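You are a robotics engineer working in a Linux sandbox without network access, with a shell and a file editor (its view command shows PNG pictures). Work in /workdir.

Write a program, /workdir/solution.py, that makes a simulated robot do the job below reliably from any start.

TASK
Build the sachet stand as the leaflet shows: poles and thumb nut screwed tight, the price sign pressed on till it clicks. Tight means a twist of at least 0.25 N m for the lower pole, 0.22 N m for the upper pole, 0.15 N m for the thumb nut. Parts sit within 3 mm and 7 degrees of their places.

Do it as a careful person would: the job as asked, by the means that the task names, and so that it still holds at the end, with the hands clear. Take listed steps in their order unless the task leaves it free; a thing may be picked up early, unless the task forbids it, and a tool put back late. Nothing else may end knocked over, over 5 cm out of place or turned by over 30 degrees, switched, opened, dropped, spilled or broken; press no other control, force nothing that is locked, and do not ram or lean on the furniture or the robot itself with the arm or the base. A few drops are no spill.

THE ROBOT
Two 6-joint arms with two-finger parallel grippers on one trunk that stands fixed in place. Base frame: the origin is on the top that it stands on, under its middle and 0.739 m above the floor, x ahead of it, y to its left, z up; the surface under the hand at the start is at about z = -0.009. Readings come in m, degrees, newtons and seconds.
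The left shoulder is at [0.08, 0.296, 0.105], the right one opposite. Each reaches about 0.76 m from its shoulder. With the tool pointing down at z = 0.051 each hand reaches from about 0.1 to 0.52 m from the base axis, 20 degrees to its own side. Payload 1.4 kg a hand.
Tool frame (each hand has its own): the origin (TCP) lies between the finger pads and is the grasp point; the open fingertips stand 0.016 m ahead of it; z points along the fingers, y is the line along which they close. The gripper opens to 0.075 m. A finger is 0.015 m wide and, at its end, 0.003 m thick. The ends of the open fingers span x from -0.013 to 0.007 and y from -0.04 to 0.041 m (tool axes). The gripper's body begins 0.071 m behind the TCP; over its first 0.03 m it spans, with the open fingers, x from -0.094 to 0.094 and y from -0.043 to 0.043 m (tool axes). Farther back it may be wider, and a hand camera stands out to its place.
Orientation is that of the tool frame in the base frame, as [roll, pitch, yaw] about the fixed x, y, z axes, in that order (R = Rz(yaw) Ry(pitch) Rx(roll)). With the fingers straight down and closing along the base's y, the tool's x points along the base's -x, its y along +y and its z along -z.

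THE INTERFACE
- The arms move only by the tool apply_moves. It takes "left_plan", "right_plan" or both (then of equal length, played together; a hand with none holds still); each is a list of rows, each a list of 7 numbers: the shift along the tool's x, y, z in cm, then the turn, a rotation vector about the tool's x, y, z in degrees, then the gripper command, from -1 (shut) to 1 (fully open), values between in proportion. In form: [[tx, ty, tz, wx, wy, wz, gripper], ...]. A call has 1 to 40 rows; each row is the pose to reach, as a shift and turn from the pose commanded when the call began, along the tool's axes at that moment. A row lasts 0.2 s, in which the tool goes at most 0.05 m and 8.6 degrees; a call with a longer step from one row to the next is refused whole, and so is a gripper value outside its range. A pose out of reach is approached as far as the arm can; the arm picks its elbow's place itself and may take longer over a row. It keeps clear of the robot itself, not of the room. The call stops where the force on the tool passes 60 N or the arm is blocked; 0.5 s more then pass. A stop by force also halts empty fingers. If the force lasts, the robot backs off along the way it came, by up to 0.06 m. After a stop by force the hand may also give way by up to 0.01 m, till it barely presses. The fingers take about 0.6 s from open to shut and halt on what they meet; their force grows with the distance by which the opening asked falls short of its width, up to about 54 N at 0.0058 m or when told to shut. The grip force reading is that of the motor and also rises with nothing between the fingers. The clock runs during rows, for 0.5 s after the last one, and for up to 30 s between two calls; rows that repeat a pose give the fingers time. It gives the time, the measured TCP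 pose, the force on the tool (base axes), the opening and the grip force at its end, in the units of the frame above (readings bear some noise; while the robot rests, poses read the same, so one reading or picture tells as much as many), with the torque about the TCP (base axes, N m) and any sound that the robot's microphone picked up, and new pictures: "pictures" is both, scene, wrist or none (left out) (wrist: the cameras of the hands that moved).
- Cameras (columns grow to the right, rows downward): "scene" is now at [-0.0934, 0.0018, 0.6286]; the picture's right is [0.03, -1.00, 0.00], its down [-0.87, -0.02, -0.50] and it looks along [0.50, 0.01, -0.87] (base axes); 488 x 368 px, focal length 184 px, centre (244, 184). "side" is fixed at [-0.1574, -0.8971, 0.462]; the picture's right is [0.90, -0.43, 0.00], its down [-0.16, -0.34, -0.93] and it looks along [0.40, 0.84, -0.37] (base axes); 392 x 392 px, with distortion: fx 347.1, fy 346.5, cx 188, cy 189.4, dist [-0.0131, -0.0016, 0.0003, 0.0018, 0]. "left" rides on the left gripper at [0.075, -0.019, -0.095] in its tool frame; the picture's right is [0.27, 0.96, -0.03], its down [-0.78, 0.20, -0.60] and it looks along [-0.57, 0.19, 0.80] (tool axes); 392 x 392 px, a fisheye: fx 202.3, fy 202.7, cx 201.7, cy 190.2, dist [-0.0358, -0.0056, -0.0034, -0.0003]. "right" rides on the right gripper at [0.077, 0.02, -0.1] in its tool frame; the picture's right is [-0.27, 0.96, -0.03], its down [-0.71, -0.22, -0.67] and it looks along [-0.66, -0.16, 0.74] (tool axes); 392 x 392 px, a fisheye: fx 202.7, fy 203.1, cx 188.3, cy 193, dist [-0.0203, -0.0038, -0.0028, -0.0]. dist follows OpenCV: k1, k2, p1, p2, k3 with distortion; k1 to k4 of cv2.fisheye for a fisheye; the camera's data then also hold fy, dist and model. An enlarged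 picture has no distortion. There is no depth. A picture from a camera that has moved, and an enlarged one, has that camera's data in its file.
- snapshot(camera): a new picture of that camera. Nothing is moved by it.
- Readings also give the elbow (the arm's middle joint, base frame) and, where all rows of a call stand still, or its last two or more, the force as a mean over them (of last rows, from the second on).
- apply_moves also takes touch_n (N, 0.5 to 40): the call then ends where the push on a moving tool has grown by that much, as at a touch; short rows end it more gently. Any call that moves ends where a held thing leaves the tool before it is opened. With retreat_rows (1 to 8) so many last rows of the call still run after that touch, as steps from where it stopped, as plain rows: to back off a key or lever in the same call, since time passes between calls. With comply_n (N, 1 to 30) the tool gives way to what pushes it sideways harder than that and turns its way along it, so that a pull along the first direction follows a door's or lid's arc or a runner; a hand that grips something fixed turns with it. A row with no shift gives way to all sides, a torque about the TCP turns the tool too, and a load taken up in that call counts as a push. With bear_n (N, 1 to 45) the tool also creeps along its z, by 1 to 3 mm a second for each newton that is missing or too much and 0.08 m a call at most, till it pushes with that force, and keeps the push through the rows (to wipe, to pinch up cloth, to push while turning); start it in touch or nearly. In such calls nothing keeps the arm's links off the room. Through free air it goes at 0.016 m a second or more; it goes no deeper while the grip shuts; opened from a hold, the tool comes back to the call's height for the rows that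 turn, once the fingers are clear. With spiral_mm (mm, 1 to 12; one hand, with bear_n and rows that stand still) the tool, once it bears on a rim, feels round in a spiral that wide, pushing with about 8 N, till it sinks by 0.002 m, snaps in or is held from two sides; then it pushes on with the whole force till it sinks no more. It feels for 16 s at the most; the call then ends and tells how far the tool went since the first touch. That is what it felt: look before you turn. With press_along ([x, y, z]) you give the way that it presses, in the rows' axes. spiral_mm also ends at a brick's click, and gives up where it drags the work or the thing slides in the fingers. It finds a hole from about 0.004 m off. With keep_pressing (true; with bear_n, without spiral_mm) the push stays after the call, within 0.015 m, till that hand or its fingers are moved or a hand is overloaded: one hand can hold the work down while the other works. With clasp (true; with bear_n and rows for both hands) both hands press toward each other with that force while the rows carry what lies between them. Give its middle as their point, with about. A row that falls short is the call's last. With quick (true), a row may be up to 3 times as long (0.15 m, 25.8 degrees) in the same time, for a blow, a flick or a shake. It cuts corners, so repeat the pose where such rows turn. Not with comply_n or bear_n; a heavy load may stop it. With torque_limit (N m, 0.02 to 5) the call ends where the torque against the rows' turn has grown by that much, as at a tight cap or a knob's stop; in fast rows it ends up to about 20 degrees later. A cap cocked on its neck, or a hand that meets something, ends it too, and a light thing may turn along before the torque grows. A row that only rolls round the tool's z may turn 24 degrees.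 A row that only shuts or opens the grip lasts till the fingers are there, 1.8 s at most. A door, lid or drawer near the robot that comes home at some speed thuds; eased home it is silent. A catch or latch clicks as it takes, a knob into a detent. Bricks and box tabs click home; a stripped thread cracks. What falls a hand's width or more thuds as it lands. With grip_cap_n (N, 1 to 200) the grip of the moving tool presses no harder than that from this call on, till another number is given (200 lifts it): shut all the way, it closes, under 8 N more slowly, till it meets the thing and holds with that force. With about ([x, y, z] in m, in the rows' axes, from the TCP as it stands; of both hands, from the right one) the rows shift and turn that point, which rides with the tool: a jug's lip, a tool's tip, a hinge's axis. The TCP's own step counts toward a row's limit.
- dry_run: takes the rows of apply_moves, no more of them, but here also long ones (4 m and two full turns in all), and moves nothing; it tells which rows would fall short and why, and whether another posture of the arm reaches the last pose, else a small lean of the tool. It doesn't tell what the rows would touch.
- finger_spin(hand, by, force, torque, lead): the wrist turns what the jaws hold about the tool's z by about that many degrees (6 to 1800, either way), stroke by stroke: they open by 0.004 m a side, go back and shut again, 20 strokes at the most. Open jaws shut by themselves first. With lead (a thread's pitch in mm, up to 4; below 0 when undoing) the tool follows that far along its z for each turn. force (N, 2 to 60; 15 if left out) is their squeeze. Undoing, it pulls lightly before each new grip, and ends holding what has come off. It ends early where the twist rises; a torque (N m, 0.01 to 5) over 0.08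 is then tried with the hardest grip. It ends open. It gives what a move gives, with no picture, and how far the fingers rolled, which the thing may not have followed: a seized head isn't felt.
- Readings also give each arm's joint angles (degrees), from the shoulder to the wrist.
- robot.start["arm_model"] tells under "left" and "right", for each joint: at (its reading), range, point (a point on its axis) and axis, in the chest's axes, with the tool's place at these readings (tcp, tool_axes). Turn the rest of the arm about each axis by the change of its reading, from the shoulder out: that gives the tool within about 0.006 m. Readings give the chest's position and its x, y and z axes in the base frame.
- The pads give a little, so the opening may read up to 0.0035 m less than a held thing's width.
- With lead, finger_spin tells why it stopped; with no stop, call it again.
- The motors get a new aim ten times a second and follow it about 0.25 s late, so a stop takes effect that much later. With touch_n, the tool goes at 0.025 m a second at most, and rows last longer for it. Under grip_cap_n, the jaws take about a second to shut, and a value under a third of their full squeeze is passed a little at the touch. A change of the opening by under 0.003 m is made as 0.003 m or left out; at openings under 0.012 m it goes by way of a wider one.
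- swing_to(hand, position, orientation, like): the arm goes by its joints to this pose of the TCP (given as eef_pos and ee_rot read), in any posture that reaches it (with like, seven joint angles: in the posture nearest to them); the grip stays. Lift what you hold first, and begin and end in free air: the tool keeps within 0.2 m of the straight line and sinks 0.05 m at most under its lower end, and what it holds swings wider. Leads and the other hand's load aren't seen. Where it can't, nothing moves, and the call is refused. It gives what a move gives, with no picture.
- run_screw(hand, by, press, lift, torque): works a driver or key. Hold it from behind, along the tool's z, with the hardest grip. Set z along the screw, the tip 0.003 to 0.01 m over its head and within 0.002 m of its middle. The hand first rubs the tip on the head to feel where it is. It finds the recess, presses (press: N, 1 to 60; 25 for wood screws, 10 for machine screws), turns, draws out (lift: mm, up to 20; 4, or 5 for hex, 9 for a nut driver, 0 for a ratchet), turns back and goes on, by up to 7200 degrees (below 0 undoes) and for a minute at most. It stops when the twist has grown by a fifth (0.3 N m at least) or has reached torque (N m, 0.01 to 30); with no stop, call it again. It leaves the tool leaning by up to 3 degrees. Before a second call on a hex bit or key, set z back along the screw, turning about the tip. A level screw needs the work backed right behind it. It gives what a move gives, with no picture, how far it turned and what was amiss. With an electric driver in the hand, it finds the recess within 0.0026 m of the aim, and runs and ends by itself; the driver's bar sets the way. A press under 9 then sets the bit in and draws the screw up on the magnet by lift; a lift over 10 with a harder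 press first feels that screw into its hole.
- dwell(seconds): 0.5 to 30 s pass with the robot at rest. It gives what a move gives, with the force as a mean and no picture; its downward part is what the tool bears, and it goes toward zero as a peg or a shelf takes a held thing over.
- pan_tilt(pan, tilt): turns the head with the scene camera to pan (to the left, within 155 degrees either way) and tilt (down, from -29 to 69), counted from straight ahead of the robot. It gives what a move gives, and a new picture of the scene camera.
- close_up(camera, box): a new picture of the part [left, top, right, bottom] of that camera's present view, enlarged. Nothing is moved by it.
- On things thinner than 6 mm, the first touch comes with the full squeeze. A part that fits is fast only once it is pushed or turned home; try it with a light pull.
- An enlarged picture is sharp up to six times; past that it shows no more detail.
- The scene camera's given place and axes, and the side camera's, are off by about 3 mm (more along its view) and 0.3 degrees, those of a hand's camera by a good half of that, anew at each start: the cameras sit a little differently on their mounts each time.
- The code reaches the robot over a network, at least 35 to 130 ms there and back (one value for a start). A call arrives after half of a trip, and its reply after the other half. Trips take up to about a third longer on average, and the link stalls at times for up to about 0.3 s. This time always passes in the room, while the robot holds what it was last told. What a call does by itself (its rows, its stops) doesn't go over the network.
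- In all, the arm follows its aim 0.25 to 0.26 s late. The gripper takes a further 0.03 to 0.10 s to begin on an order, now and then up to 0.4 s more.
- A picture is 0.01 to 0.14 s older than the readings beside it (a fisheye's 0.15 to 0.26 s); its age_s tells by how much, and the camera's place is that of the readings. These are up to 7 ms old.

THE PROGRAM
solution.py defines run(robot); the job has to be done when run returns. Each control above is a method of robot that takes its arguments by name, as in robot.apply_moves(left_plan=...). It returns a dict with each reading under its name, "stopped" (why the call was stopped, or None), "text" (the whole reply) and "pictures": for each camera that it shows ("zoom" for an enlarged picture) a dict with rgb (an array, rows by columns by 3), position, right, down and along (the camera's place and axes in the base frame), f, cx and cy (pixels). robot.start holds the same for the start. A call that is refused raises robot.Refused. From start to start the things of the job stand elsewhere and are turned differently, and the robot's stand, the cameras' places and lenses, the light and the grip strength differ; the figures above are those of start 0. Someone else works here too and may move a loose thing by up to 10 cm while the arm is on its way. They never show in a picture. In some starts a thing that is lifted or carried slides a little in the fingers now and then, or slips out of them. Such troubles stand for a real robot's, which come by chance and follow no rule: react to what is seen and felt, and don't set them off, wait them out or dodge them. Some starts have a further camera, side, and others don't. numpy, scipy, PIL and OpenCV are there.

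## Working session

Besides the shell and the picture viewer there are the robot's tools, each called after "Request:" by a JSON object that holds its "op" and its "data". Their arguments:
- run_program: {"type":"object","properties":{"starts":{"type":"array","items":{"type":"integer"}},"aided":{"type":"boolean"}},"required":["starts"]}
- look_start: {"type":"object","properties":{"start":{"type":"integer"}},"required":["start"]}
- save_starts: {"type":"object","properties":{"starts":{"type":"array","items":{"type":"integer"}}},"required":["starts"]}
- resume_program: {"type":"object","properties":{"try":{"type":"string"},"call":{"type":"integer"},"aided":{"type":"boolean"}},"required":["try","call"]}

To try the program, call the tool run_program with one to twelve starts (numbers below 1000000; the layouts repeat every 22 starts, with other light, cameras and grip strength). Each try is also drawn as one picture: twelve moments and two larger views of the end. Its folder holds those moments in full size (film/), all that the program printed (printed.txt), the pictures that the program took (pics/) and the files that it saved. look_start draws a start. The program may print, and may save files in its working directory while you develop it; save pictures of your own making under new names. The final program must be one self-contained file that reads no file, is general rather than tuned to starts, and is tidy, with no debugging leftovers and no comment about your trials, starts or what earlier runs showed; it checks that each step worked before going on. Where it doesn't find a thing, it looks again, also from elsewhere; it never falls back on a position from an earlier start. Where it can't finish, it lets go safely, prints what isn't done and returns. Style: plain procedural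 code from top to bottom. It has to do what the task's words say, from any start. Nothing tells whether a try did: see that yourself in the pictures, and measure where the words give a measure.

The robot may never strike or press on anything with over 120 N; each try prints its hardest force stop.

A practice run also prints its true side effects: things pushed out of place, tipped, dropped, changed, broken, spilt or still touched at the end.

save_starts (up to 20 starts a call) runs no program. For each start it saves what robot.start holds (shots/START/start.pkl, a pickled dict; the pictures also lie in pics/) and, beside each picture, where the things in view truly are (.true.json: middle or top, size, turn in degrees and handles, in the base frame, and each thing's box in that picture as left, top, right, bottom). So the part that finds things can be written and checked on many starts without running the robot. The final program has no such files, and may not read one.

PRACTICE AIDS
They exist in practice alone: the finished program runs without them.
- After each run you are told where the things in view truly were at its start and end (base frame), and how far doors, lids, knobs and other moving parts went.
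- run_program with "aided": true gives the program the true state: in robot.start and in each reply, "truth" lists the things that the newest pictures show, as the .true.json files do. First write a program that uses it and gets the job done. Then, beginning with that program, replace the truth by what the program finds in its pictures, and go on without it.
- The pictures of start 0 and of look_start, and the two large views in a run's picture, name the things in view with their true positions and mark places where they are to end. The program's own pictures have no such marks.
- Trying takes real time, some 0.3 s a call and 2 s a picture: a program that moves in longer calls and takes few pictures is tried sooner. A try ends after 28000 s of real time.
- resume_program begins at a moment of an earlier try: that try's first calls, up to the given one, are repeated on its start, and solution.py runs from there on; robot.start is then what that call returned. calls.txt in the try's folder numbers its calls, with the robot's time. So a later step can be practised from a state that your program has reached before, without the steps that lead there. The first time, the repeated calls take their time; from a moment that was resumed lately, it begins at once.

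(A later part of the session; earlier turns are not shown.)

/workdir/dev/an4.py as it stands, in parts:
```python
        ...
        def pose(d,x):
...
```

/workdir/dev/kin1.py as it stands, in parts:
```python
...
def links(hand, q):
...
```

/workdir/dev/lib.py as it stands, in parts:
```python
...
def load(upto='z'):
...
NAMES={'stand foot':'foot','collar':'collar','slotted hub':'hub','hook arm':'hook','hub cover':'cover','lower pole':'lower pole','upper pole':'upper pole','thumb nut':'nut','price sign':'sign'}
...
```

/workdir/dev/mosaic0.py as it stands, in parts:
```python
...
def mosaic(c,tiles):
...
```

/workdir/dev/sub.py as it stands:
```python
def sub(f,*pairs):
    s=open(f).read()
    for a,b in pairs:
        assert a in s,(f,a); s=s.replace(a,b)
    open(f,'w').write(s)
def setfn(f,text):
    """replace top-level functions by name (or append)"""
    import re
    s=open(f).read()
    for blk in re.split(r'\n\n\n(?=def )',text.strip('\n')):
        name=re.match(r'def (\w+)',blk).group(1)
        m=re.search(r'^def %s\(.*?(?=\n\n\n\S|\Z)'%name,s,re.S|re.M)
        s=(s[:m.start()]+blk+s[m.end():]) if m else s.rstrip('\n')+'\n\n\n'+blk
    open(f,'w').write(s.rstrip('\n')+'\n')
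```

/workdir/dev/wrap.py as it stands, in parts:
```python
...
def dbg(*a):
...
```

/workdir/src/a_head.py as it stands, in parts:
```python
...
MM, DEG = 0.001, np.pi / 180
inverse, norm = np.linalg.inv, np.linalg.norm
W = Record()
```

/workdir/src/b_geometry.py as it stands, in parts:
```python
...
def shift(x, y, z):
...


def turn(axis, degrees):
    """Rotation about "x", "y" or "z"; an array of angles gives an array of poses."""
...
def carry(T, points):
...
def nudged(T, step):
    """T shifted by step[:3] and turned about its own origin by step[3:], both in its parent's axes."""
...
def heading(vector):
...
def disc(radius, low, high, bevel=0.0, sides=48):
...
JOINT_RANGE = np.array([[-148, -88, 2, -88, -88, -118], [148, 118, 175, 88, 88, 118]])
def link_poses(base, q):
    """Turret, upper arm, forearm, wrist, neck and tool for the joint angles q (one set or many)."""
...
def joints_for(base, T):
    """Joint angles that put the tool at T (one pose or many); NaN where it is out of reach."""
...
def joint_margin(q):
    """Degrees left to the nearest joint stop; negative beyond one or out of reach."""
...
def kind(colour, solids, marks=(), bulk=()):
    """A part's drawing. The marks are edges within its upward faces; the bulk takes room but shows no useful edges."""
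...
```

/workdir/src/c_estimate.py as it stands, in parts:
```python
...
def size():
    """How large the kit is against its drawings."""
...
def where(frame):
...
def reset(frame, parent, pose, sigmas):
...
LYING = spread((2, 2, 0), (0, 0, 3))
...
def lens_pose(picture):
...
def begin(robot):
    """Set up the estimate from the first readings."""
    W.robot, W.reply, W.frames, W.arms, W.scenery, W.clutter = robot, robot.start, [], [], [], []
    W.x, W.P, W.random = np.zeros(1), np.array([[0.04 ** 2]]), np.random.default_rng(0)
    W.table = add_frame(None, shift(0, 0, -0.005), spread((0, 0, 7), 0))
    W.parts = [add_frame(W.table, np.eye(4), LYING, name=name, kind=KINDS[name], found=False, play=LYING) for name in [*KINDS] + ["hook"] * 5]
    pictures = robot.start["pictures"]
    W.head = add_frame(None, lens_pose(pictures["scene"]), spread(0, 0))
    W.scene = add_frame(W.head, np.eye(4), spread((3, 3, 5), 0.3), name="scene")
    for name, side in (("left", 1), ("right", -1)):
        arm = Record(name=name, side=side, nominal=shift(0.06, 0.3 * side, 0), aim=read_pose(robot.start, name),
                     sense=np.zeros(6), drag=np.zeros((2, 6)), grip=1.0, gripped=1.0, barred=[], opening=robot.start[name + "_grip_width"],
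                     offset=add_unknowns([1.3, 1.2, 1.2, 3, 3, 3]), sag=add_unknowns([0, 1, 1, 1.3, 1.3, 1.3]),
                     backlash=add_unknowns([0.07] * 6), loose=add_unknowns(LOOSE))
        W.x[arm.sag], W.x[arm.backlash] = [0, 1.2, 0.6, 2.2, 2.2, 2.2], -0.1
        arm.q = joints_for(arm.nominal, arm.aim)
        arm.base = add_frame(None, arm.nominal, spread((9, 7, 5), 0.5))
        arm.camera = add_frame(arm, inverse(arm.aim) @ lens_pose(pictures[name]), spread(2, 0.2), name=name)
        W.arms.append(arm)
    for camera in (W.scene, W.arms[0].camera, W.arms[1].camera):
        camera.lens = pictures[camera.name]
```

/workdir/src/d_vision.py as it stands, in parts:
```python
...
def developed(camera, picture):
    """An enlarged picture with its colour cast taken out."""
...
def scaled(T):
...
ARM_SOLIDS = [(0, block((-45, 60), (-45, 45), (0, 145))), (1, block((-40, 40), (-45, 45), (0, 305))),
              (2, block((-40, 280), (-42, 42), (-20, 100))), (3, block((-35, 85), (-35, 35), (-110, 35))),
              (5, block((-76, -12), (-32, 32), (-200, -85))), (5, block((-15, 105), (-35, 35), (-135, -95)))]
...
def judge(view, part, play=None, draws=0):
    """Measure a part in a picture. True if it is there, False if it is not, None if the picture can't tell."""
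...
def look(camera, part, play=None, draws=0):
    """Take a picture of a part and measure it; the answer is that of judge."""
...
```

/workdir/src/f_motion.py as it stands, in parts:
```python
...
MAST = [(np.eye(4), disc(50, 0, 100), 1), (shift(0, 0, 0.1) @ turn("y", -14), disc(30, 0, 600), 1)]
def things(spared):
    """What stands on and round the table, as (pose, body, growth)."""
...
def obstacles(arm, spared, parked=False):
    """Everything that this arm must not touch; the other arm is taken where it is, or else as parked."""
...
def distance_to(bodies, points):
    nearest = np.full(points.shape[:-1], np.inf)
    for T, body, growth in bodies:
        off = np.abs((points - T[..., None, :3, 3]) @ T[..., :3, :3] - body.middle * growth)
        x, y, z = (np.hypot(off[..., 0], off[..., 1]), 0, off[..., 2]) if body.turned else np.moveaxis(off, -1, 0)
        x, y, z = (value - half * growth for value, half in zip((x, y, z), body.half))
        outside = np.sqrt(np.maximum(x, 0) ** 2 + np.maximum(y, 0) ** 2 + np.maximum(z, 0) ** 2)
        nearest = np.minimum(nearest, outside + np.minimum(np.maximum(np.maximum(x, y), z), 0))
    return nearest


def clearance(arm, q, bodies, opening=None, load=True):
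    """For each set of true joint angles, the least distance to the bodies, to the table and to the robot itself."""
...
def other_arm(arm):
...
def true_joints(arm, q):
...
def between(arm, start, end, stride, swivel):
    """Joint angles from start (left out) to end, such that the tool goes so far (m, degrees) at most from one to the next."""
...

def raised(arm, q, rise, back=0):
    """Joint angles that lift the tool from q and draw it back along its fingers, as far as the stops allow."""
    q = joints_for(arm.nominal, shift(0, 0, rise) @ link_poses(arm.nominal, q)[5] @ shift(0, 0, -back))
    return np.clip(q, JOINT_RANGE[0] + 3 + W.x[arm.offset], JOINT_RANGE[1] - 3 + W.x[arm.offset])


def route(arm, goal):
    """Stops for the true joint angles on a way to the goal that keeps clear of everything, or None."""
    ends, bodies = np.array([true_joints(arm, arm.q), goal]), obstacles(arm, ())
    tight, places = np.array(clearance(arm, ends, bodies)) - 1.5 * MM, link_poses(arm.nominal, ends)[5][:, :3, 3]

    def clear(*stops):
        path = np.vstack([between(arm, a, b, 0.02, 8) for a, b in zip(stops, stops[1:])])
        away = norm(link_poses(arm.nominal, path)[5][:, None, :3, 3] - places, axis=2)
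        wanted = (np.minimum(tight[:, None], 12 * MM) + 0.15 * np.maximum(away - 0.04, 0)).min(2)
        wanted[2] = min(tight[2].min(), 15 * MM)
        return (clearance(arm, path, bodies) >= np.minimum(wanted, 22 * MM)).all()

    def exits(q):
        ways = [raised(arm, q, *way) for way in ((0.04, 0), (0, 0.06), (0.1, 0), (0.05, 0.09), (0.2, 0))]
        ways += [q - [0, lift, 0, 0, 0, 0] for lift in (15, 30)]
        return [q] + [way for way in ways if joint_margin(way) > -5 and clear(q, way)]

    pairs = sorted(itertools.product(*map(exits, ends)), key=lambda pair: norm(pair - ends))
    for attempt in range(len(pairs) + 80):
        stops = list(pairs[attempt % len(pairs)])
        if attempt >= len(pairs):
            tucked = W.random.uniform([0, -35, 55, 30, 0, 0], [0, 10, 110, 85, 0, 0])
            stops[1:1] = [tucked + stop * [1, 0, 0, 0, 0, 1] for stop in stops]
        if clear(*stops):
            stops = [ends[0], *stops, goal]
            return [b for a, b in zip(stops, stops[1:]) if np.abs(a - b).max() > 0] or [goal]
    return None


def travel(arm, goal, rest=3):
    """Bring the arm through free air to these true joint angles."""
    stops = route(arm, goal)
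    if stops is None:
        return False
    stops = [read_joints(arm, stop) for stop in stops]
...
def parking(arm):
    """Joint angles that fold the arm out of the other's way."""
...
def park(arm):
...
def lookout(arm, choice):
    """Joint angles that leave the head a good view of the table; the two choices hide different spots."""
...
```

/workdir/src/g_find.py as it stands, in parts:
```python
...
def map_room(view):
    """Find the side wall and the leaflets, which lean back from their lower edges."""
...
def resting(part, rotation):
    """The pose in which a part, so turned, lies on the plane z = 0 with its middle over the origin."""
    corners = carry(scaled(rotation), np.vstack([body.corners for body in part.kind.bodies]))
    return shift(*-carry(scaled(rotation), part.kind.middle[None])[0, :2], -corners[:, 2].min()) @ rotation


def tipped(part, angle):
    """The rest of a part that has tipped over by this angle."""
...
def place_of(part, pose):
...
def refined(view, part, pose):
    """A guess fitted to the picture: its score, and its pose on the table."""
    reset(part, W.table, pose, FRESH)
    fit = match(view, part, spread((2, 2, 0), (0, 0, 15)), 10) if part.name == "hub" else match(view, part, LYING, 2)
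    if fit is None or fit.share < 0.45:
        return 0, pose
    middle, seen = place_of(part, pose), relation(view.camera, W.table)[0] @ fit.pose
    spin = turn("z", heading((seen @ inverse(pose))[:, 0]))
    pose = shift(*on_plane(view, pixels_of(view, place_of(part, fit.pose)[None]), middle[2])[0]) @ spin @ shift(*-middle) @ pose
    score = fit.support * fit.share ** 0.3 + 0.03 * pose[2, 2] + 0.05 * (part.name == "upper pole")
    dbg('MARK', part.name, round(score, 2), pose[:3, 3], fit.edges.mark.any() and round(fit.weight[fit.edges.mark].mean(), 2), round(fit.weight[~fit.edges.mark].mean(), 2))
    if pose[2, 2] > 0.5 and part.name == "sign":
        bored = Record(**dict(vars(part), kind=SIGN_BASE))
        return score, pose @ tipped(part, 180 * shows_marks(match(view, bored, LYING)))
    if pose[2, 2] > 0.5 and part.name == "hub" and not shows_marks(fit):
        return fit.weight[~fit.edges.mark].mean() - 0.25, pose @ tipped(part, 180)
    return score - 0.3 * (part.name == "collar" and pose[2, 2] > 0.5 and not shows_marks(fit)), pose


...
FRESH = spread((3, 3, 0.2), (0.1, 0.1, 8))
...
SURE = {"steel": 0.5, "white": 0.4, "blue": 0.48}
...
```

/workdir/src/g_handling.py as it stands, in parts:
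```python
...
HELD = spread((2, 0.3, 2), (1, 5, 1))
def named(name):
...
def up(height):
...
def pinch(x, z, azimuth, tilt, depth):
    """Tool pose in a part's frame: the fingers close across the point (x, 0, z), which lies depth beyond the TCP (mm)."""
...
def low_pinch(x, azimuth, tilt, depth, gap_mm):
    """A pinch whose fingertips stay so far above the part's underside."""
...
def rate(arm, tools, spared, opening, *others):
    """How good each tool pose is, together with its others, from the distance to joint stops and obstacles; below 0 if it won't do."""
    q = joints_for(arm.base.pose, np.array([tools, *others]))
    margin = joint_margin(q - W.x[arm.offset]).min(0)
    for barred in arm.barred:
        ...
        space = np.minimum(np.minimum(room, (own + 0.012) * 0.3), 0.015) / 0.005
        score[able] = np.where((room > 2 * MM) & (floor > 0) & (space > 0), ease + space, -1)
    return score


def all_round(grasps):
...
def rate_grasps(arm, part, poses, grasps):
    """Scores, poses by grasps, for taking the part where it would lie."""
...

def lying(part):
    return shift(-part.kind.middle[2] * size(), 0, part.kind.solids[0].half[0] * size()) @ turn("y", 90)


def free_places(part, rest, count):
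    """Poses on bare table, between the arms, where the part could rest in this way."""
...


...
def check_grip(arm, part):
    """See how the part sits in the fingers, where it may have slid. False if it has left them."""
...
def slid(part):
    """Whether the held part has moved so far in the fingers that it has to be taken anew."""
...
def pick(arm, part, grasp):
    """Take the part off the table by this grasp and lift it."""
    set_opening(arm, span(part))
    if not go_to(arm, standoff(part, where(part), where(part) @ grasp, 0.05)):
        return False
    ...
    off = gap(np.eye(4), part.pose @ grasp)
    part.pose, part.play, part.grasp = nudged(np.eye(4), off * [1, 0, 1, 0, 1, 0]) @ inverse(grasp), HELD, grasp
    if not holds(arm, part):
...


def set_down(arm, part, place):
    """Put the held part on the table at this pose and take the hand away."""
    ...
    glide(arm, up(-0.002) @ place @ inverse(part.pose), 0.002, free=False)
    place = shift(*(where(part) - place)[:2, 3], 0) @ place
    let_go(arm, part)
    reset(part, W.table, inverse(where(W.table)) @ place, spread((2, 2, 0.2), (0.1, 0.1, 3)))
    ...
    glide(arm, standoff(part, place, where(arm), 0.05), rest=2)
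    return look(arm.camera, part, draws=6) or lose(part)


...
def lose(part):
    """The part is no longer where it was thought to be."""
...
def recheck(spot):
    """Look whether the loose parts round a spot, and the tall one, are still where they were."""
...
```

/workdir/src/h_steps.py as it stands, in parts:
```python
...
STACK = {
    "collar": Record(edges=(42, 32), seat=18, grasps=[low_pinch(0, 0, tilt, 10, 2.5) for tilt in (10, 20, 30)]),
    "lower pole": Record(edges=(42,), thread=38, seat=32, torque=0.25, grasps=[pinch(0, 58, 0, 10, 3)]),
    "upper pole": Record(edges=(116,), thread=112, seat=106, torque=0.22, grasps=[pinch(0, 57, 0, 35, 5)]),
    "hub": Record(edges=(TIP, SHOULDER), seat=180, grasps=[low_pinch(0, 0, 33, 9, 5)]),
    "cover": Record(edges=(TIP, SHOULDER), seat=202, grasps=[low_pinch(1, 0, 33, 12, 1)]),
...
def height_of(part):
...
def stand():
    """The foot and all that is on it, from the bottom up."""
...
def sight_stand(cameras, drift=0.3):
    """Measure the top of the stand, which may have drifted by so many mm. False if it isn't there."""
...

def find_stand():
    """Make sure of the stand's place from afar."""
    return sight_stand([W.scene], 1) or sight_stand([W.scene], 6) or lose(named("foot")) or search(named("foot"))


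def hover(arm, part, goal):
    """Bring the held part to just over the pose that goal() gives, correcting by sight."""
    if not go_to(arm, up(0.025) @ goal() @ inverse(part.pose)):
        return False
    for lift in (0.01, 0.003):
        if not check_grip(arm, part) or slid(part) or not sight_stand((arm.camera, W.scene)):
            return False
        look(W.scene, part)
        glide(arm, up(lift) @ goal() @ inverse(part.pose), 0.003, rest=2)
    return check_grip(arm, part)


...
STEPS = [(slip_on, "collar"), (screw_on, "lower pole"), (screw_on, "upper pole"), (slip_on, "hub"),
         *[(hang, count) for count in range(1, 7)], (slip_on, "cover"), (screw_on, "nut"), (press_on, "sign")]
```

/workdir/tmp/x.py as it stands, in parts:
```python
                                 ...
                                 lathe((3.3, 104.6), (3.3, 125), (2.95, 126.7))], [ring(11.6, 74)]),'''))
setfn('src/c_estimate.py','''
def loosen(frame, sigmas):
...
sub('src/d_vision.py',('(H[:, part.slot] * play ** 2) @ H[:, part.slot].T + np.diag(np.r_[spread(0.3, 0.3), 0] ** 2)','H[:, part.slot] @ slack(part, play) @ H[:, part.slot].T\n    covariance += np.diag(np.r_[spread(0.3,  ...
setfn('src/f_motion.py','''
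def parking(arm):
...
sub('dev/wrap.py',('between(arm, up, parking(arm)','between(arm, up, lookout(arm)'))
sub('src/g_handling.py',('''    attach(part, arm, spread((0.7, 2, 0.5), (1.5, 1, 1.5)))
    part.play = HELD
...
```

```bash
cd /workdir && cat > tmp/p.py <<'E'
import sys; sys.path.insert(0,'dev')
from sub import *
setfn('src/f_motion.py','''def raised(arm, q, rise, back=0):
    """Joint angles that lift the tool from q and draw it back along its fingers."""
    return joints_for(arm.nominal, shift(0, 0, rise) @ link_poses(arm.nominal, q)[5] @ shift(0, 0, -back))


def detours(arm, ways):
    """Ideas for leading one of these ways on by a stop: first straight up or back from their start, then at random."""
    start = ways[0][0]
    for way in (0.04, 0), (0, 0.06), (0.1, 0), (0.05, 0.09), (0.2, 0):
        yield ways[0], raised(arm, start, *way)
    while True:
        way = ways[W.random.integers(len(ways))]
        yield way, way[-1] - [0, 22, 0, 0, 0, 0]
        yield way, way[-1] * [1, 0, 0, 0, 0, 1] + W.random.uniform([0, -35, 55, 30, 0, 0], [0, 10, 110, 85, 0, 0])
        yield way, way[-1] + W.random.normal(0, [8, 8, 10, 15, 15, 25]) * W.random.uniform(0.3, 2)


def route(arm, goal):
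    """Stops for the true joint angles on a way to the goal that keeps clear of everything, or None."""
    ends, bodies = np.array([true_joints(arm, arm.q), goal]), obstacles(arm, ())
    tight, places = np.array(clearance(arm, ends, bodies)) - 1.5 * MM, link_poses(arm.nominal, ends)[5][:, :3, 3]

    def clear(start, end):
        path = between(arm, start, end, 0.02, 8)
        away = norm(link_poses(arm.nominal, path)[5][:, None, :3, 3] - places, axis=2)
        wanted = (np.minimum(tight[:, None], 12 * MM) + 0.15 * np.maximum(away - 0.04, 0)).min(2)
        wanted[2] = min(tight[2].min(), 15 * MM)
        return (clearance(arm, path, bodies) >= np.minimum(wanted, 22 * MM)).all()

    trees = [[[q]] for q in ends]
    ideas, stops = [detours(arm, tree) for tree in trees], list(ends) if clear(*ends) else None
    for side in [0, 1] * 300:
        if stops:
            break
        way, q = next(ideas[side])
        q = np.clip(q, *(JOINT_RANGE + [[3], [-3]] + W.x[arm.offset]))
        if not np.isnan(q).any() and clear(way[-1], q):
            trees[side].append(way + [q])
            nearest = sorted(trees[1 - side], key=lambda other: norm((other[-1] - q)[:5]))[:4]
            stops = next(((way + [q] + other[::-1])[::1 - 2 * side] for other in nearest if clear(q, other[-1])), None)
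    for k in range(len(stops or ()) - 2, 0, -1):
        if clear(stops[k - 1], stops[k + 1]):
            del stops[k]
    return stops and stops[1:]


def distance_to(bodies, points):
    """How far each point is from the nearest of the bodies; 0.2 m at the most."""
    nearest, (low, high) = np.full(points.shape[:-1], 0.2), np.percentile(points.reshape(-1, 3), [0, 100], axis=0)
    for T, body, growth in bodies:
        middle = T[:3, 3] + T[:3, :3] @ body.middle
        if norm(middle - middle.clip(low, high)) < norm(body.half) + 0.12:
            x, y, z = np.abs((points.reshape(-1, 3) - T[:3, 3]) @ T[:3, :3] - body.middle * growth).T
            x, y, z = (value - half * growth for value, half in zip((np.hypot(x, y), 0, z) if body.turned else (x, y, z), body.half))
            outside = np.sqrt(np.maximum(x, 0) ** 2 + np.maximum(y, 0) ** 2 + np.maximum(z, 0) ** 2)
            nearest = np.minimum(nearest, (outside + np.minimum(np.maximum(np.maximum(x, y), z), 0)).reshape(nearest.shape))
    return nearest
''')
sub('src/f_motion.py',("    nearest, (low, high) = np.full(points.shape[:-1], 0.2), np.percentile(points.reshape(-1, 3), [0, 100], axis=0)\n","    flat = points.reshape(-1, 3).T.astype(np.float32, order=\"C\")\n    nearest, low, high = np.full(flat.shape[1], 0.2, np.float32), flat.min(1), flat.max(1)\n"),
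("            x, y, z = np.abs((points.reshape(-1, 3) - T[:3, 3]) @ T[:3, :3] - body.middle * growth).T\n","            x, y, z = np.abs(np.float32(T[:3, :3].T) @ (flat - np.float32(middle)[:, None]))\n"),
("T[:3, :3] @ body.middle\n","T[:3, :3] @ body.middle * growth\n"),
("value - half * growth for","value - float(half * growth) for"),
("np.minimum(nearest, (outside + np.minimum(np.maximum(np.maximum(x, y), z), 0)).reshape(nearest.shape))\n    return nearest","np.minimum(nearest, outside + np.minimum(np.maximum(np.maximum(x, y), z), 0))\n    return nearest.reshape(points.shape[:-1])"),
("np.hypot(x, y), 0, z)","np.sqrt(x * x + y * y), 0, z)"))
f='src/g_handling.py'
setfn(f,'''def tilt_of(part, pose):
    """By how many degrees a part in this pose has tipped over; a hook does so to one side or the other."""
    return heading(pose[2, [2, 1]]) if part.name == "hook" else np.degrees(np.arccos(pose[2, 2].clip(-1, 1)))


def quarters(angle):
    return 90 * round(angle / 90)


def grasps_of(part):
    """Every way to take the part off the table as it lies."""
    lean, tilts = quarters(tilt_of(part, where(part))), (-35, -18, 0, 20, 40)
    if part.name == "hook" and not lean:
        return np.array([low_pinch(x, azimuth, tilt, 8, 3) for x in (20, 35, 52) for azimuth in (0, 180) for tilt in tilts])
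    if part.name == "hook":
        flank, nub = shift(*np.array([35, 0, 8.9]) * MM * size()), shift(*np.array([66.75, lean / 180, 23.8]) * MM * size())
        return np.array([flank @ turn("x", -lean) @ pinch(0, 0, azimuth, tilt, 14.5) for azimuth in (0, 180) for tilt in (-25, 0, 25)]
                        + [nub @ turn("x", -lean * share) @ pinch(0, 0, azimuth, 0, 16) for azimuth in (-90, 90) for share in (0.54, 0.6)])
    if part.name.endswith("pole"):
        aslant = [pinch(2 * np.sign(tilt), 56, 0, tilt, 11) for tilt in (-60, -55, -50, 55, 60, 65)]
        across = [pinch(0, 40, 0, tilt, 7) for tilt in (-120, -90, -70, 70, 90, 120)]
        return all_round([pinch(0, 58, 0, tilt, 8) for tilt in ((0, 15, 30) if part.name == "lower pole" else (35,))] + aslant + across)
    if lean == 90:
        return all_round([pinch(0, part.kind.height / 2 / MM, 0, side + tilt, 11) for side in (-90, 90) for tilt in tilts])
    return inverse(tipped(part, lean)) @ all_round([low_pinch(0, 0, tilt, 11, max(1.5, part.kind.height / MM - 15)) for tilt in tilts])


def span(part):
    """How wide the fingers open for the part."""
    return min(0.075, width_of(part) + 0.018)


def free_places(part, count):
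    """Poses on bare table, between the arms, where there is room for the part."""
    spots = W.random.uniform([0.15, -0.32, 0], [0.42, 0.32, 0], (20 * count, 3))
    room = distance_to(things([part]) + MAST, carry(where(W.table), spots + [0, 0, 0.005])) - part.kind.radius
    spots = spots[np.argsort(-np.minimum(room, 0.02), kind="stable")[:count]]
    return np.array([where(W.table) @ shift(*spot) @ turn("z", W.random.uniform(0, 360)) for spot in spots])


def best_transfer(part, pose, places, worth):
    """The best way to move the part from a pose to each of the places, as (score, arm, grasp, place), best first."""
    options, grasps = [], grasps_of(part)
    for arm in W.arms:
        here = rate_grasps(arm, part, pose, grasps)[0]
        some = [k for k in np.argsort(-here - W.random.uniform(0, 1, len(here)))[:16] if here[k] > 0]
        if some:
            there = np.minimum(rate_grasps(arm, part, places, grasps[some]), worth[:, None])
            score = np.minimum(there, here[some] + there / 10 - 0.1)
            options += [(row.max(), arm, grasps[some[row.argmax()]], place) for row, place in zip(score, places) if row.max() > 0]
    return sorted(options, key=lambda option: -option[0])


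def plan_transfer(part, arm, finals):
    """The first move of those that bring the part upright to where the arm can take it by one of the final grasps."""
    lean, goals = quarters(tilt_of(part, where(part))), free_places(part, 200)
    short = 0 if part.name.endswith("pole") else 12 if part.name == "hook" or lean == 180 else 25
    worth = np.maximum(rate_grasps(arm, part, goals @ tipped(part, 0), finals[::1 + len(finals) // 9]).max(1), 2.1 * bool(lean))
    goals, worth = goals[worth > 2] @ tipped(part, lean - np.sign(lean) * (90 - short)), worth[worth > 2]
    options = best_transfer(part, where(part), goals, worth)[:1]
    if options and options[0][0] > 3.3:
        return options[0]
    halts = free_places(part, 60) @ tipped(part, lean)
    for score, mover, grasp, place in best_transfer(part, where(part), halts, np.full(len(halts), 9))[:30]:
        if options and max(option[0] for option in options) >= min(score - 1, 3.2):
            break
        options += [(min(score, onward[0]) - 1, mover, grasp, place) for onward in best_transfer(part, place, goals, worth)[:1]]
    return max(options, key=lambda option: option[0], default=None)


def width_of(part):
    """The width that the fingers take, by the part's latest grasp."""
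    return (np.abs(part.grasp[:3, 1]) @ [6.5 * MM, 7.5 * MM, 17.8 * MM] if part.name == "hook" else 2 * part.kind.solids[0].half[0]) * size()


def standoff(part, poses, tools, distance):
    """Tool poses so far short of a grasp: back along the fingers for a standing pole or a fallen hook, else straight up."""
    level = poses[..., 2:3, 2:3] > 0.5
    return np.where(level if part.name.endswith("pole") else ~level & (part.name == "hook"), tools @ up(-1.4 * distance), up(distance) @ tools)


def put_away(arm):
    """Set down whatever the arm holds, the way it lay, on any bare spot that the arm can get to."""
    for part in W.parts:
        for _ in range(6):
            if part.parent is arm and check_grip(arm, part):
                places = free_places(part, 150) @ part.rest
                place = places[rate_grasps(arm, part, places, part.grasp[None]).argmax()]
                if allowed(arm, place @ part.grasp):
                    set_down(arm, part, place)
    return not any(part.parent is arm for part in W.parts)


def fetch(arm, part, finals):
    """Get the part into the arm's hand by one of the final grasps, after moving it about on the table if need be."""
    if part.parent is arm and check_grip(arm, part) and not slid(part):
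        return True
    for attempt in range(24):
        if not all(map(put_away, W.arms)) or not (part.found or search(part)):
            return False
        scores = rate_grasps(arm, part, where(part), finals)[0] - 9 * (where(part)[2, 2] < 0.5)
        plan = None if scores.max() > 2.2 else plan_transfer(part, arm, finals)
        if scores.max() > max(0, plan[0] if plan else 0):
            plan = scores.max(), arm, finals[scores.argmax()], None
        if plan is None:
            dbg('PLAN', part.name, 'none')
            return False
        score, mover, grasp, place = plan
        dbg('PLAN', part.name, round(score, 1), mover.name, grasp[2, 2].round(2), place is not None and np.r_[place[:3, 3], place[2, 2]])
        poses = [where(part)] + [place] * (place is not None)
        if not park(other_arm(mover)) or not all(allowed(mover, up(z) @ T @ grasp) for T in poses for z in (0, 0.05)):
            continue
        if (attempt > 12 or recheck(poses[-1][:3, 3] if len(poses) > 1 else np.ones(2))) and pick(mover, part, grasp):
            if place is not None:
                set_down(mover, part, place)
            elif not slid(part):
                return True
    return False
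''')
s=open(f).read(); a=s.index('def lying(part)'); s=s[:a]+s[s.index('def free_places'):]; open(f,'w').write(s)
sub(f,('''    """Take the part off the table by this grasp and lift it."""
''','''    """Take the part off the table by this grasp and lift it."""
    part.grasp, part.rest = grasp, resting(part, where(part))
'''),
("    part.pose, part.play, part.grasp = nudged(np.eye(4), off * [1, 0, 1, 0, 1, 0]) @ inverse(grasp), HELD, grasp","    part.pose, part.play = nudged(np.eye(4), off * [1, 0, 1, 0, 1, 0]) @ inverse(grasp), HELD"),
("    place = shift(*(where(part) - place)[:2, 3], 0) @ place\n","    lean = tilt_of(part, place)\n    place = shift(*(where(part) - place)[:2, 3], 0) @ place @ inverse(tipped(part, lean)) @ tipped(part, quarters(lean))\n"),
("    return look(arm.camera, part, draws=6) or lose(part)","    return not 5 < abs(lean) < 45 and look(arm.camera, part, draws=6) or lose(part)"),
("(room > 2 * MM) & (floor > 0) & (space > 0)","(floor > 0) & (space > 0.1)"))
sub('src/c_estimate.py',("found=False, play=LYING)","found=False, play=LYING, grasp=np.eye(4))"))
sub('src/g_find.py',('''    corners = carry(scaled(rotation)''','''    corners = carry(scaled(rotation)'''))
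setfn('src/h_steps.py','''def find_stand():
    """Make sure of the stand's place from afar."""
    if sight_stand([W.scene], 1) or sight_stand([W.scene], 6):
        return True
    for arm in W.arms:
        travel(arm, lookout(arm, 0), 1)
    if sight_stand([W.scene], 6):
        return True
    parts = stand()
    for part in parts:
        part.found = False
    search(parts[0], 1)
    for part in parts:
        part.found = parts[0].found
    return parts[0].found and sight_stand([W.scene], 3)
''')
sub('src/g_find.py',("                reset(part, W.table, pose, FRESH)\n                part.found = score > SURE.get(part.kind.colour, 0.6) and judge(view, part) is not False",
"                reset(part, W.table, pose @ turn(\"z\", heading(part.pose[:, 0]) * (name == \"foot\")), FRESH)\n                covered = any(other.parent is part for other in W.parts)\n                part.found = score > SURE.get(part.kind.colour, 0.6) and (covered or judge(view, part) is not False)"))
E
python tmp/p.py; cat > dev/sim.py <<'E'
# kinematic dry runs of the planner on random layouts
import sys,time,os; sys.path.insert(0,'dev')
os.environ['OPENBLAS_NUM_THREADS']='1'
from lib import *
from mosaic0 import mosaic
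G=load(); np.set_printoptions(precision=3,suppress=True,linewidth=170); globals().update(G)
LOG=[]; S=Record()
def send(arm,aims,**o):
    aims=np.array(list(aims)); q=joints_for(arm.nominal,aims); S.calls+=1
    held=[p for p in W.parts if p.parent is arm]
    arm.opening=max((arm.grip+1)*.0375,width_of(held[0])-1.5*MM if held else .023)
    tq=np.array([true_joints(arm,x) for x in q[::2]]); tips=link_poses(arm.base.pose,tq)[5][:,:3,3]
    near=[p for p in W.parts if norm(tips-place_of(p,where(p)),axis=1).min()<p.kind.radius+.012]
    c=clearance(arm,tq,obstacles(arm,near),load=False)[0].min()
    if c<-0.002: S.hits.append((S.step,sys._getframe(3).f_code.co_name,sys._getframe(4).f_code.co_name,round(c*1e3)))
    arm.q,arm.aim,arm.gripped=q[-1],aims[-1],arm.grip
    W.reply.update({arm.name+'_eef_pos':arm.aim[:3,3],arm.name+'_ee_rot':Rotation.from_matrix(arm.aim[:3,:3]).as_euler('xyz',degrees=True),arm.name+'_contact_force':[9,0,0],'text':'click'}); return True
def search(p,r=0): p.found=True; return True
def twist(arm): p=stand()[-1]; return .6*(height_of(p)<STACK[p.name].seat+2)
G.update(send=send,search=search,twist=twist,dbg=lambda*a:LOG.append(a),rel=lambda*a:0,tell=lambda*a:0,look=lambda*a,**k:True,friction=lambda*a:np.zeros((2,6)),bear=lambda*a:True)
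def allowed(arm,tool):
    q=joints_for(arm.base.pose,tool)
    if clearance(arm,q,[])[2][0]>0: return True
    arm.barred.append(q); return False
G['allowed']=allowed
def room(k):
    fn='tmp/room%d.pkl'%k; s,park_,c,tiles,log=pickle.load(open(f'runs/007_start{k}/log.pkl','rb')); begin(Record(start=dict(s)))
    if not os.path.exists(fn):
        W.head.pose=lens_pose(tiles[0]); map_room(developed(W.scene,mosaic(c,tiles))); pickle.dump((W.scenery,park_.get('truth') or s['truth']),open(fn,'wb'))
    W.scenery,T=pickle.load(open(fn,'rb')); return T
def layout(seed,tips=0):
    T=room(seed%12); R=np.random.default_rng(seed); W.x[0]=R.uniform(-.05,.07)
    W.clutter=[(shift(*t['centre'][:2],0),disc(t['size'][0]*500+3,0,20,sides=8)) for t in T if t['name'] not in NAMES and 'leaf' not in t['name']]
    for a in W.arms: W.x[a.offset]=R.normal(0,[.5,.5,.5,3,3,3]); a.q=parking(a); a.aim=link_poses(a.nominal,a.q)[5]
    T=[t for t in T if t['name'] in NAMES]
    for p in sorted(W.parts,key=lambda p:p.name not in('foot','upper pole')):
        t=next((t for t in T if NAMES[t['name']]==p.name),None); t and T.remove(t)
        lean=90*(p.name=='lower pole')
        if tips and p.name!='foot' and R.uniform()<tips: lean=R.choice({'hook':[90,-90],'hub':[90,180],'sign':[90,180],'cover':[0]}.get(p.name,[90]))
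        if t and (seed<12 or p.name=='foot' or p.name=='upper pole' and not lean): p.pose=shift(*t['centre'][:2],0)@turn('z',t['yaw'])@tipped(p,lean)
        else:
            while 1:
                xy=R.uniform([0,-.45],[.55,.6]); p.pose=shift(*xy,0)@turn('z',R.uniform(0,360))@tipped(p,lean); P=carry(scaled(where(p)),p.kind.corners); P=np.vstack([P,(P+P.mean(0))/2,P.mean(0)]); P[:,2]=0.002
                if norm(xy-named('foot').pose[:2,3])<.4 and min(norm(xy-a.nominal[:2,3]) for a in W.arms)<.56 and distance_to(things(())+MAST,P).min()>.008 and distance_to(things(())[len(W.scenery):],P).min()>.02: break
        p.found=True
def play(seed,tips=0):
    layout(seed,tips); S.calls,S.hits=0,[]; LOG.clear(); t0=time.time(); bad=''
    arm=min(W.arms,key=lambda a:norm((where(named('foot'))-a.base.pose)[:2,3]))
    for step,what in STEPS:
        S.step=what
        for k in range(3):
            for a in W.arms: a.barred=[]
            if ok:=step(arm,what): break
        if k: bad+=' retry:%s'%what
        if not ok:
            bad+=' FAIL %s %s'%(what,[(place_of(p,where(p))[:2].round(3).tolist(),round(heading(where(p)[:,0 if p.name=='hook' else 2])),round(tilt_of(p,where(p)))) for p in W.parts if p.parent is W.table and (p.name==what or p.name=='hook' and type(what)==int)]); break
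    print(seed,'picks',sum(l[0]=='PLAN' for l in LOG),'calls',S.calls,'cpu %.0f'%(time.time()-t0),bad,sorted(S.hits,key=lambda h:h[-1])[:2] or '',flush=True)
if __name__=='__main__':
    for s in range(*map(int,sys.argv[1:3])): play(s,float(sys.argv[3]))
E
(python dev/sim.py 0 6 0 > tmp/o1 2>&1 & python dev/sim.py 6 12 0 > tmp/o2 2>&1; wait; cat tmp/o1 tmp/o2)
```

```text
Traceback (most recent call last):
  File "/workdir/dev/sim.py", line 59, in <module>
    for s in range(*map(int,sys.argv[1:3])): play(s,float(sys.argv[3]))
                                             ~~~~^^^^^^^^^^^^^^^^^^^^^^
  File "/workdir/dev/sim.py", line 53, in play
    if ok:=step(arm,what): break
           ~~~~^^^^^^^^^^
  File "/workdir/src/h_steps.py", line 168, in slip_on
    spin = thread_on(arm, part, middle_of)
  File "/workdir/src/h_steps.py", line 125, in thread_on
    if not fetch(arm, part, all_round(job.grasps)) or not find_stand():
           ~~~~~^^^^^^^^^^^^^^^^^^^^^^^^^^^^^^^^^^
  File "/workdir/src/g_handling.py", line 255, in fetch
    scores = rate_grasps(arm, part, where(part), finals)[0] - 9 * (where(part)[2, 2] < 0.5)
             ~~~~~~~~~~~^^^^^^^^^^^^^^^^^^^^^^^^^^^^^^^^
  File "/workdir/src/g_handling.py", line 109, in rate_grasps
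    score[level] = rate(arm, tools[level], [part], span(part), standoff(part, poses, tools, 0.05)[level], up(0.035) @ tools[level])
                   ~~~~^^^^^^^^^^^^^^^^^^^^^^^^^^^^^^^^^^^^^^^^^^^^^^^^^^^^^^^^^^^^^^^^^^^^^^^^^^^^^^^^^^^^^^^^^^^^^^^^^^^^^^^^^^^^
  File "/workdir/src/g_handling.py", line 70, in rate
    clearance(arm, q[:, able].reshape(-1, 6), obstacles(arm, spared, True), opening, load=False))
    ~~~~~~~~~^^^^^^^^^^^^^^^^^^^^^^^^^^^^^^^^^^^^^^^^^^^^^^^^^^^^^^^^^^^^^^^^^^^^^^^^^^^^^^^^^^^
  File "/workdir/src/f_motion.py", line 66, in clearance
    own[:, wrist:] = np.minimum(own[:, wrist:], distance_to([(links[k], body, 1) for k, body in ARM_SOLIDS[:2]], points[:, wrist:]))
                                                ~~~~~~~~~~~^^^^^^^^^^^^^^^^^^^^^^^^^^^^^^^^^^^^^^^^^^^^^^^^^^^^^^^^^^^^^^^^^^^^^^^^
  File "/workdir/src/f_motion.py", line 44, in distance_to
    middle = T[:3, 3] + T[:3, :3] @ body.middle * growth
                        ~~~~~~~~~~^~~~~~~~~~~~~
ValueError: matmul: Input operand 1 has a mismatch in its core dimension 0, with gufunc signature (n?,k),(k,m?)->(n?,m?) (size 3 is different from 4)
Traceback (most recent call last):
  File "/workdir/dev/sim.py", line 59, in <module>
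    for s in range(*map(int,sys.argv[1:3])): play(s,float(sys.argv[3]))
                                             ~~~~^^^^^^^^^^^^^^^^^^^^^^
  File "/workdir/dev/sim.py", line 53, in play
    if ok:=step(arm,what): break
           ~~~~^^^^^^^^^^
  File "/workdir/src/h_steps.py", line 168, in slip_on
    spin = thread_on(arm, part, middle_of)
  File "/workdir/src/h_steps.py", line 125, in thread_on
    if not fetch(arm, part, all_round(job.grasps)) or not find_stand():
           ~~~~~^^^^^^^^^^^^^^^^^^^^^^^^^^^^^^^^^^
  File "/workdir/src/g_handling.py", line 255, in fetch
    scores = rate_grasps(arm, part, where(part), finals)[0] - 9 * (where(part)[2, 2] < 0.5)
             ~~~~~~~~~~~^^^^^^^^^^^^^^^^^^^^^^^^^^^^^^^^
  File "/workdir/src/g_handling.py", line 109, in rate_grasps
    score[level] = rate(arm, tools[level], [part], span(part), standoff(part, poses, tools, 0.05)[level], up(0.035) @ tools[level])
                   ~~~~^^^^^^^^^^^^^^^^^^^^^^^^^^^^^^^^^^^^^^^^^^^^^^^^^^^^^^^^^^^^^^^^^^^^^^^^^^^^^^^^^^^^^^^^^^^^^^^^^^^^^^^^^^^^
  File "/workdir/src/g_handling.py", line 70, in rate
    clearance(arm, q[:, able].reshape(-1, 6), obstacles(arm, spared, True), opening, load=False))
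    ~~~~~~~~~^^^^^^^^^^^^^^^^^^^^^^^^^^^^^^^^^^^^^^^^^^^^^^^^^^^^^^^^^^^^^^^^^^^^^^^^^^^^^^^^^^^
  File "/workdir/src/f_motion.py", line 66, in clearance
    own[:, wrist:] = np.minimum(own[:, wrist:], distance_to([(links[k], body, 1) for k, body in ARM_SOLIDS[:2]], points[:, wrist:]))
                                                ~~~~~~~~~~~^^^^^^^^^^^^^^^^^^^^^^^^^^^^^^^^^^^^^^^^^^^^^^^^^^^^^^^^^^^^^^^^^^^^^^^^
  File "/workdir/src/f_motion.py", line 44, in distance_to
    middle = T[:3, 3] + T[:3, :3] @ body.middle * growth
                        ~~~~~~~~~~^~~~~~~~~~~~~
ValueError: matmul: Input operand 1 has a mismatch in its core dimension 0, with gufunc signature (n?,k),(k,m?)->(n?,m?) (size 3 is different from 4)
```

```bash
cd /workdir && cat > tmp/p.py <<'E'
import sys; sys.path.insert(0,'dev')
from sub import *
sub('src/f_motion.py',("    own[:, wrist:] = np.minimum(own[:, wrist:], distance_to([(links[k], body, 1) for k, body in ARM_SOLIDS[:2]], points[:, wrist:]))\n",
"    for k, body in ARM_SOLIDS[:2]:\n        own[:, wrist:] = np.minimum(own[:, wrist:], distance_to([(np.eye(4), body, 1)], carry(inverse(links[k]), points[:, wrist:])))\n"))
E
python tmp/p.py; cat > sim2 <<'E'
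#!/bin/bash
cd /workdir; m=$(( ($1+$2)/2 )); (timeout 560 python dev/sim.py $1 $m $3 > tmp/o1 2>&1 & timeout 560 python dev/sim.py $m $2 $3 > tmp/o2 2>&1; wait; for f in tmp/o1 tmp/o2; do grep -E '^[0-9]' $f; grep -vE '^[0-9]|\^' $f | tail -3; done | sed 's/np.float32//g' | cut -c1-300)
E
chmod +x sim2; ./sim2 0 12 0
```

```text
0 picks 11 calls 50 cpu 1  retry:collar FAIL collar [([0.339, 0.037], -2, 0)] 
1 picks 11 calls 48 cpu 1  retry:collar FAIL collar [([0.266, -0.25], 20, 0)] 
2 picks 12 calls 55 cpu 1  retry:collar FAIL collar [([0.151, 0.059], -80, 1)] 
3 picks 12 calls 56 cpu 1  retry:collar FAIL collar [([0.309, -0.144], -20, 0)] 
4 picks 12 calls 55 cpu 1  retry:collar FAIL collar [([0.38, -0.434], -48, 0)] 
5 picks 11 calls 50 cpu 1  retry:collar FAIL collar [([0.463, 0.496], 24, 1)] 
6 picks 10 calls 45 cpu 1  retry:collar FAIL collar [([0.466, 0.034], 25, 0)] 
7 picks 11 calls 48 cpu 1  retry:collar FAIL collar [([0.423, 0.326], 27, 0)] 
8 picks 10 calls 42 cpu 1  retry:collar FAIL collar [([0.1, -0.165], 100, 0)] 
9 picks 10 calls 45 cpu 1  retry:collar FAIL collar [([0.108, -0.188], -92, 1)] 
10 picks 11 calls 48 cpu 2  retry:collar FAIL collar [([0.405, 0.236], 16, 0)] 
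11 picks 11 calls 49 cpu 1  retry:collar FAIL collar [([0.347, 0.255], -8, 0)] 
```

```bash
cd /workdir && sed -i "s/^G\['allowed'\]=allowed/G['allowed']=allowed; G['holds']=lambda a,p:p.parent is a/" dev/sim.py && ./sim2 0 12 0
```

```text
0 picks 18 calls 366 cpu 4  
1 picks 18 calls 352 cpu 10  
2 picks 18 calls 353 cpu 4  
3 picks 16 calls 237 cpu 3  retry:6 FAIL 6 [([0.127, 0.279], 76, 0)] 
4 picks 7 calls 16 cpu 0  retry:lower pole FAIL lower pole [([0.272, -0.259], 12, 90)] 
5 picks 4 calls 17 cpu 0  retry:lower pole FAIL lower pole [([0.542, -0.029], 138, 90)] 
6 picks 21 calls 407 cpu 6  
7 picks 17 calls 257 cpu 4  retry:6 FAIL 6 [([0.156, 0.222], 155, 0)] 
8 picks 17 calls 258 cpu 3  retry:6 FAIL 6 [([0.16, 0.273], -149, 0)] 
9 picks 8 calls 148 cpu 4  retry:hub FAIL hub [([0.299, 0.143], 0, 0)] 
10 picks 8 calls 148 cpu 1  retry:hub FAIL hub [([0.273, -0.108], 0, 0)] 
11 picks 19 calls 375 cpu 5  
```

```bash
cd /workdir && cat > dev/why.py <<'E'
import sys; sys.path.insert(0,'dev')
from sim import *
def why(p,n=3):
    gs=grasps_of(p); tools=where(p)@gs; lev=(np.abs(tools[:,2,1])<.3)&(tools[:,2,2]<-.35)
    for arm in W.arms:
        rows=[]; B=obstacles(arm,[p],True)
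        for T in tools[lev]:
            q=joints_for(arm.base.pose,np.array([T,standoff(p,where(p),T,.05),up(.035)@T])); m=joint_margin(q-W.x[arm.offset]).min()
            if m>0:
                c=np.array(clearance(arm,q,B,span(p),False)).min(1)*1e3; k=np.argmin([clearance(arm,q,[b],span(p),False)[0].min() for b in B])
                rows.append((min(c[0],c[2]+12),'  %s m %.0f room/floor/own %s q %s by %s %s'%(arm.name,m,c.round(0),q[0].round(0),B[k][0][:3,3].round(2),(B[k][1].half*1e3).round(0))))
        for r in sorted(rows)[::-1][:n]: print(' '.join(r[1].replace('.  ',' ').split()))
if __name__=='__main__':
  for s in map(int,sys.argv[2:]):
    play(s,float(sys.argv[1])); print([l[1:4] for l in LOG if l[0]=='PLAN'][-3:])
    for p in W.parts:
        if p.parent is W.table and (p.name==S.step or p.name=='hook' and type(S.step)==int): why(p,2)
E
python dev/why.py 0 3 4 7 8 9 10 | sed 's/np.float..//g'
```

```text
3 picks 16 calls 237 cpu 3  retry:6 FAIL 6 [([0.127, 0.279], 76, 0)] 
[('hook', 'none'), ('hook', 'none'), ('hook', 'none')]
left m 8 room/floor/own [ -8 5. -20.] q [-77 -1. 150 63 15. -23.] by [ 0.06 0.3 -0 ] [ 38. 102 12.]
left m 8 room/floor/own [ -0 5. -22.] q [ 49 -1. 150 63. -15 23.] by [ 0.06 0.3 -0 ] [ 38. 102 12.]
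right m 58 room/floor/own [-37 4 51.] q [85. 44. 75. 21. -6. -7.] by [0.06 0.3 0 ] [52. 45. 72.]
right m 47 room/floor/own [-51 4 52.] q [84. 52. 60. 28. -5. -6.] by [0.06 0.3 0 ] [52. 45. 72.]
4 picks 7 calls 16 cpu 1  retry:lower pole FAIL lower pole [([0.272, -0.259], 12, 90)] 
[('lower pole', 'none'), ('lower pole', (1.7), 'right'), ('lower pole', 'none')]
right m 21 room/floor/own [34 3. -7.] q [ 11. -29. 154 25 1 1.] by [ 0.06 -0.3 -0 ] [ 38. 102 12.]
right m 22 room/floor/own [36. -3. -9.] q [ -5. -25. 153 26 21 8.] by [ 0.06 -0.3 -0 ] [ 38. 102 12.]
7 picks 17 calls 257 cpu 4  retry:6 FAIL 6 [([0.156, 0.222], 155, 0)] 
[('hook', 'none'), ('hook', 'none'), ('hook', 'none')]
left m 22 room/floor/own [-30 3. -36.] q [-35. -15. 144 51 0 10.] by [0.34 0.17 0.18] [35 4 9.]
left m 9 room/floor/own [ -1 4. -44.] q [-62. -76. 165 56 23 30.] by [ 0.06 0.3 -0 ] [ 38. 102 12.]
right m 4 room/floor/own [-47 5 99.] q [ 67 66 41 72 35. -92.] by [0.34 0.17 0.18] [35 4 9.]
right m 1 room/floor/own [-54 5. 101.] q [ 65 66 40 74 35. -90.] by [0.34 0.17 0.18] [35 4 9.]
8 picks 17 calls 258 cpu 3  retry:6 FAIL 6 [([0.16, 0.273], -149, 0)] 
[('hook', 'none'), ('hook', 'none'), ('hook', 'none')]
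left m 11 room/floor/own [ 46 3. -10.] q [ -2. -27. 151 57 0 33.] by [ 0.06 0.3 -0 ] [ 38. 102 12.]
left m 9 room/floor/own [ 31 3. -14.] q [ -7. -32. 153 59 0 38.] by [ 0.06 0.3 -0 ] [ 38. 102 12.]
right m 21 room/floor/own [-41 4 25.] q [ 87 60 44 51. -32. -48.] by [0.06 0.3 0 ] [52. 45. 72.]
right m 29 room/floor/own [-42 4 30.] q [ 88 57 50 49. -33. -50.] by [0.06 0.3 0 ] [52. 45. 72.]
9 picks 8 calls 148 cpu 5  retry:hub FAIL hub [([0.299, 0.143], 0, 0)] 
[('hub', (4.7), 'right'), ('hub', (5.0), 'right'), ('hub', (5.0), 'right')]
left m 45 room/floor/own [59 8. 87.] q [-35 -0. 129 34 10 30.] by [ 0.2 0.22 -0 ] [3. 4. 8.]
left m 45 room/floor/own [56 8. 78.] q [-34 -1. 130 31 5 15.] by [ 0.23 0.06 -0 ] [4. 7. 9.]
right m 14 room/floor/own [ 27 8. 145.] q [60. 48. 60. 57. 13. 39.] by [ 0.34 -0.04 0.03] [12. 12. 37.]
right m 18 room/floor/own [ 22 8. 145.] q [61. 46. 63. 52 8. 24.] by [0.27 0.26 0.31] [49. 14. 39.]
10 picks 8 calls 148 cpu 2  retry:hub FAIL hub [([0.273, -0.108], 0, 0)] 
[('hub', (4.6), 'right'), ('hub', (5.0), 'right'), ('hub', (5.0), 'right')]
left m 9 room/floor/own [40 8. 99.] q [-74 48 67 68 18. -84.] by [ 0.36 -0.01 -0 ] [70. 70 9.]
left m 7 room/floor/own [ 35 8. 131.] q [-65 45 65 69 20 86.] by [ 0.36 -0.01 -0 ] [70. 70 9.]
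right m 24 room/floor/own [52 8. 58.] q [ 38. -17. 151 7 8 10.] by [ 0.06 -0.3 -0 ] [ 38. 102 12.]
right m 42 room/floor/own [51 8. 78.] q [ 41 -1. 130 31 3 10.] by [ 0.36 -0.01 0.11] [12. 12. 37.]
```

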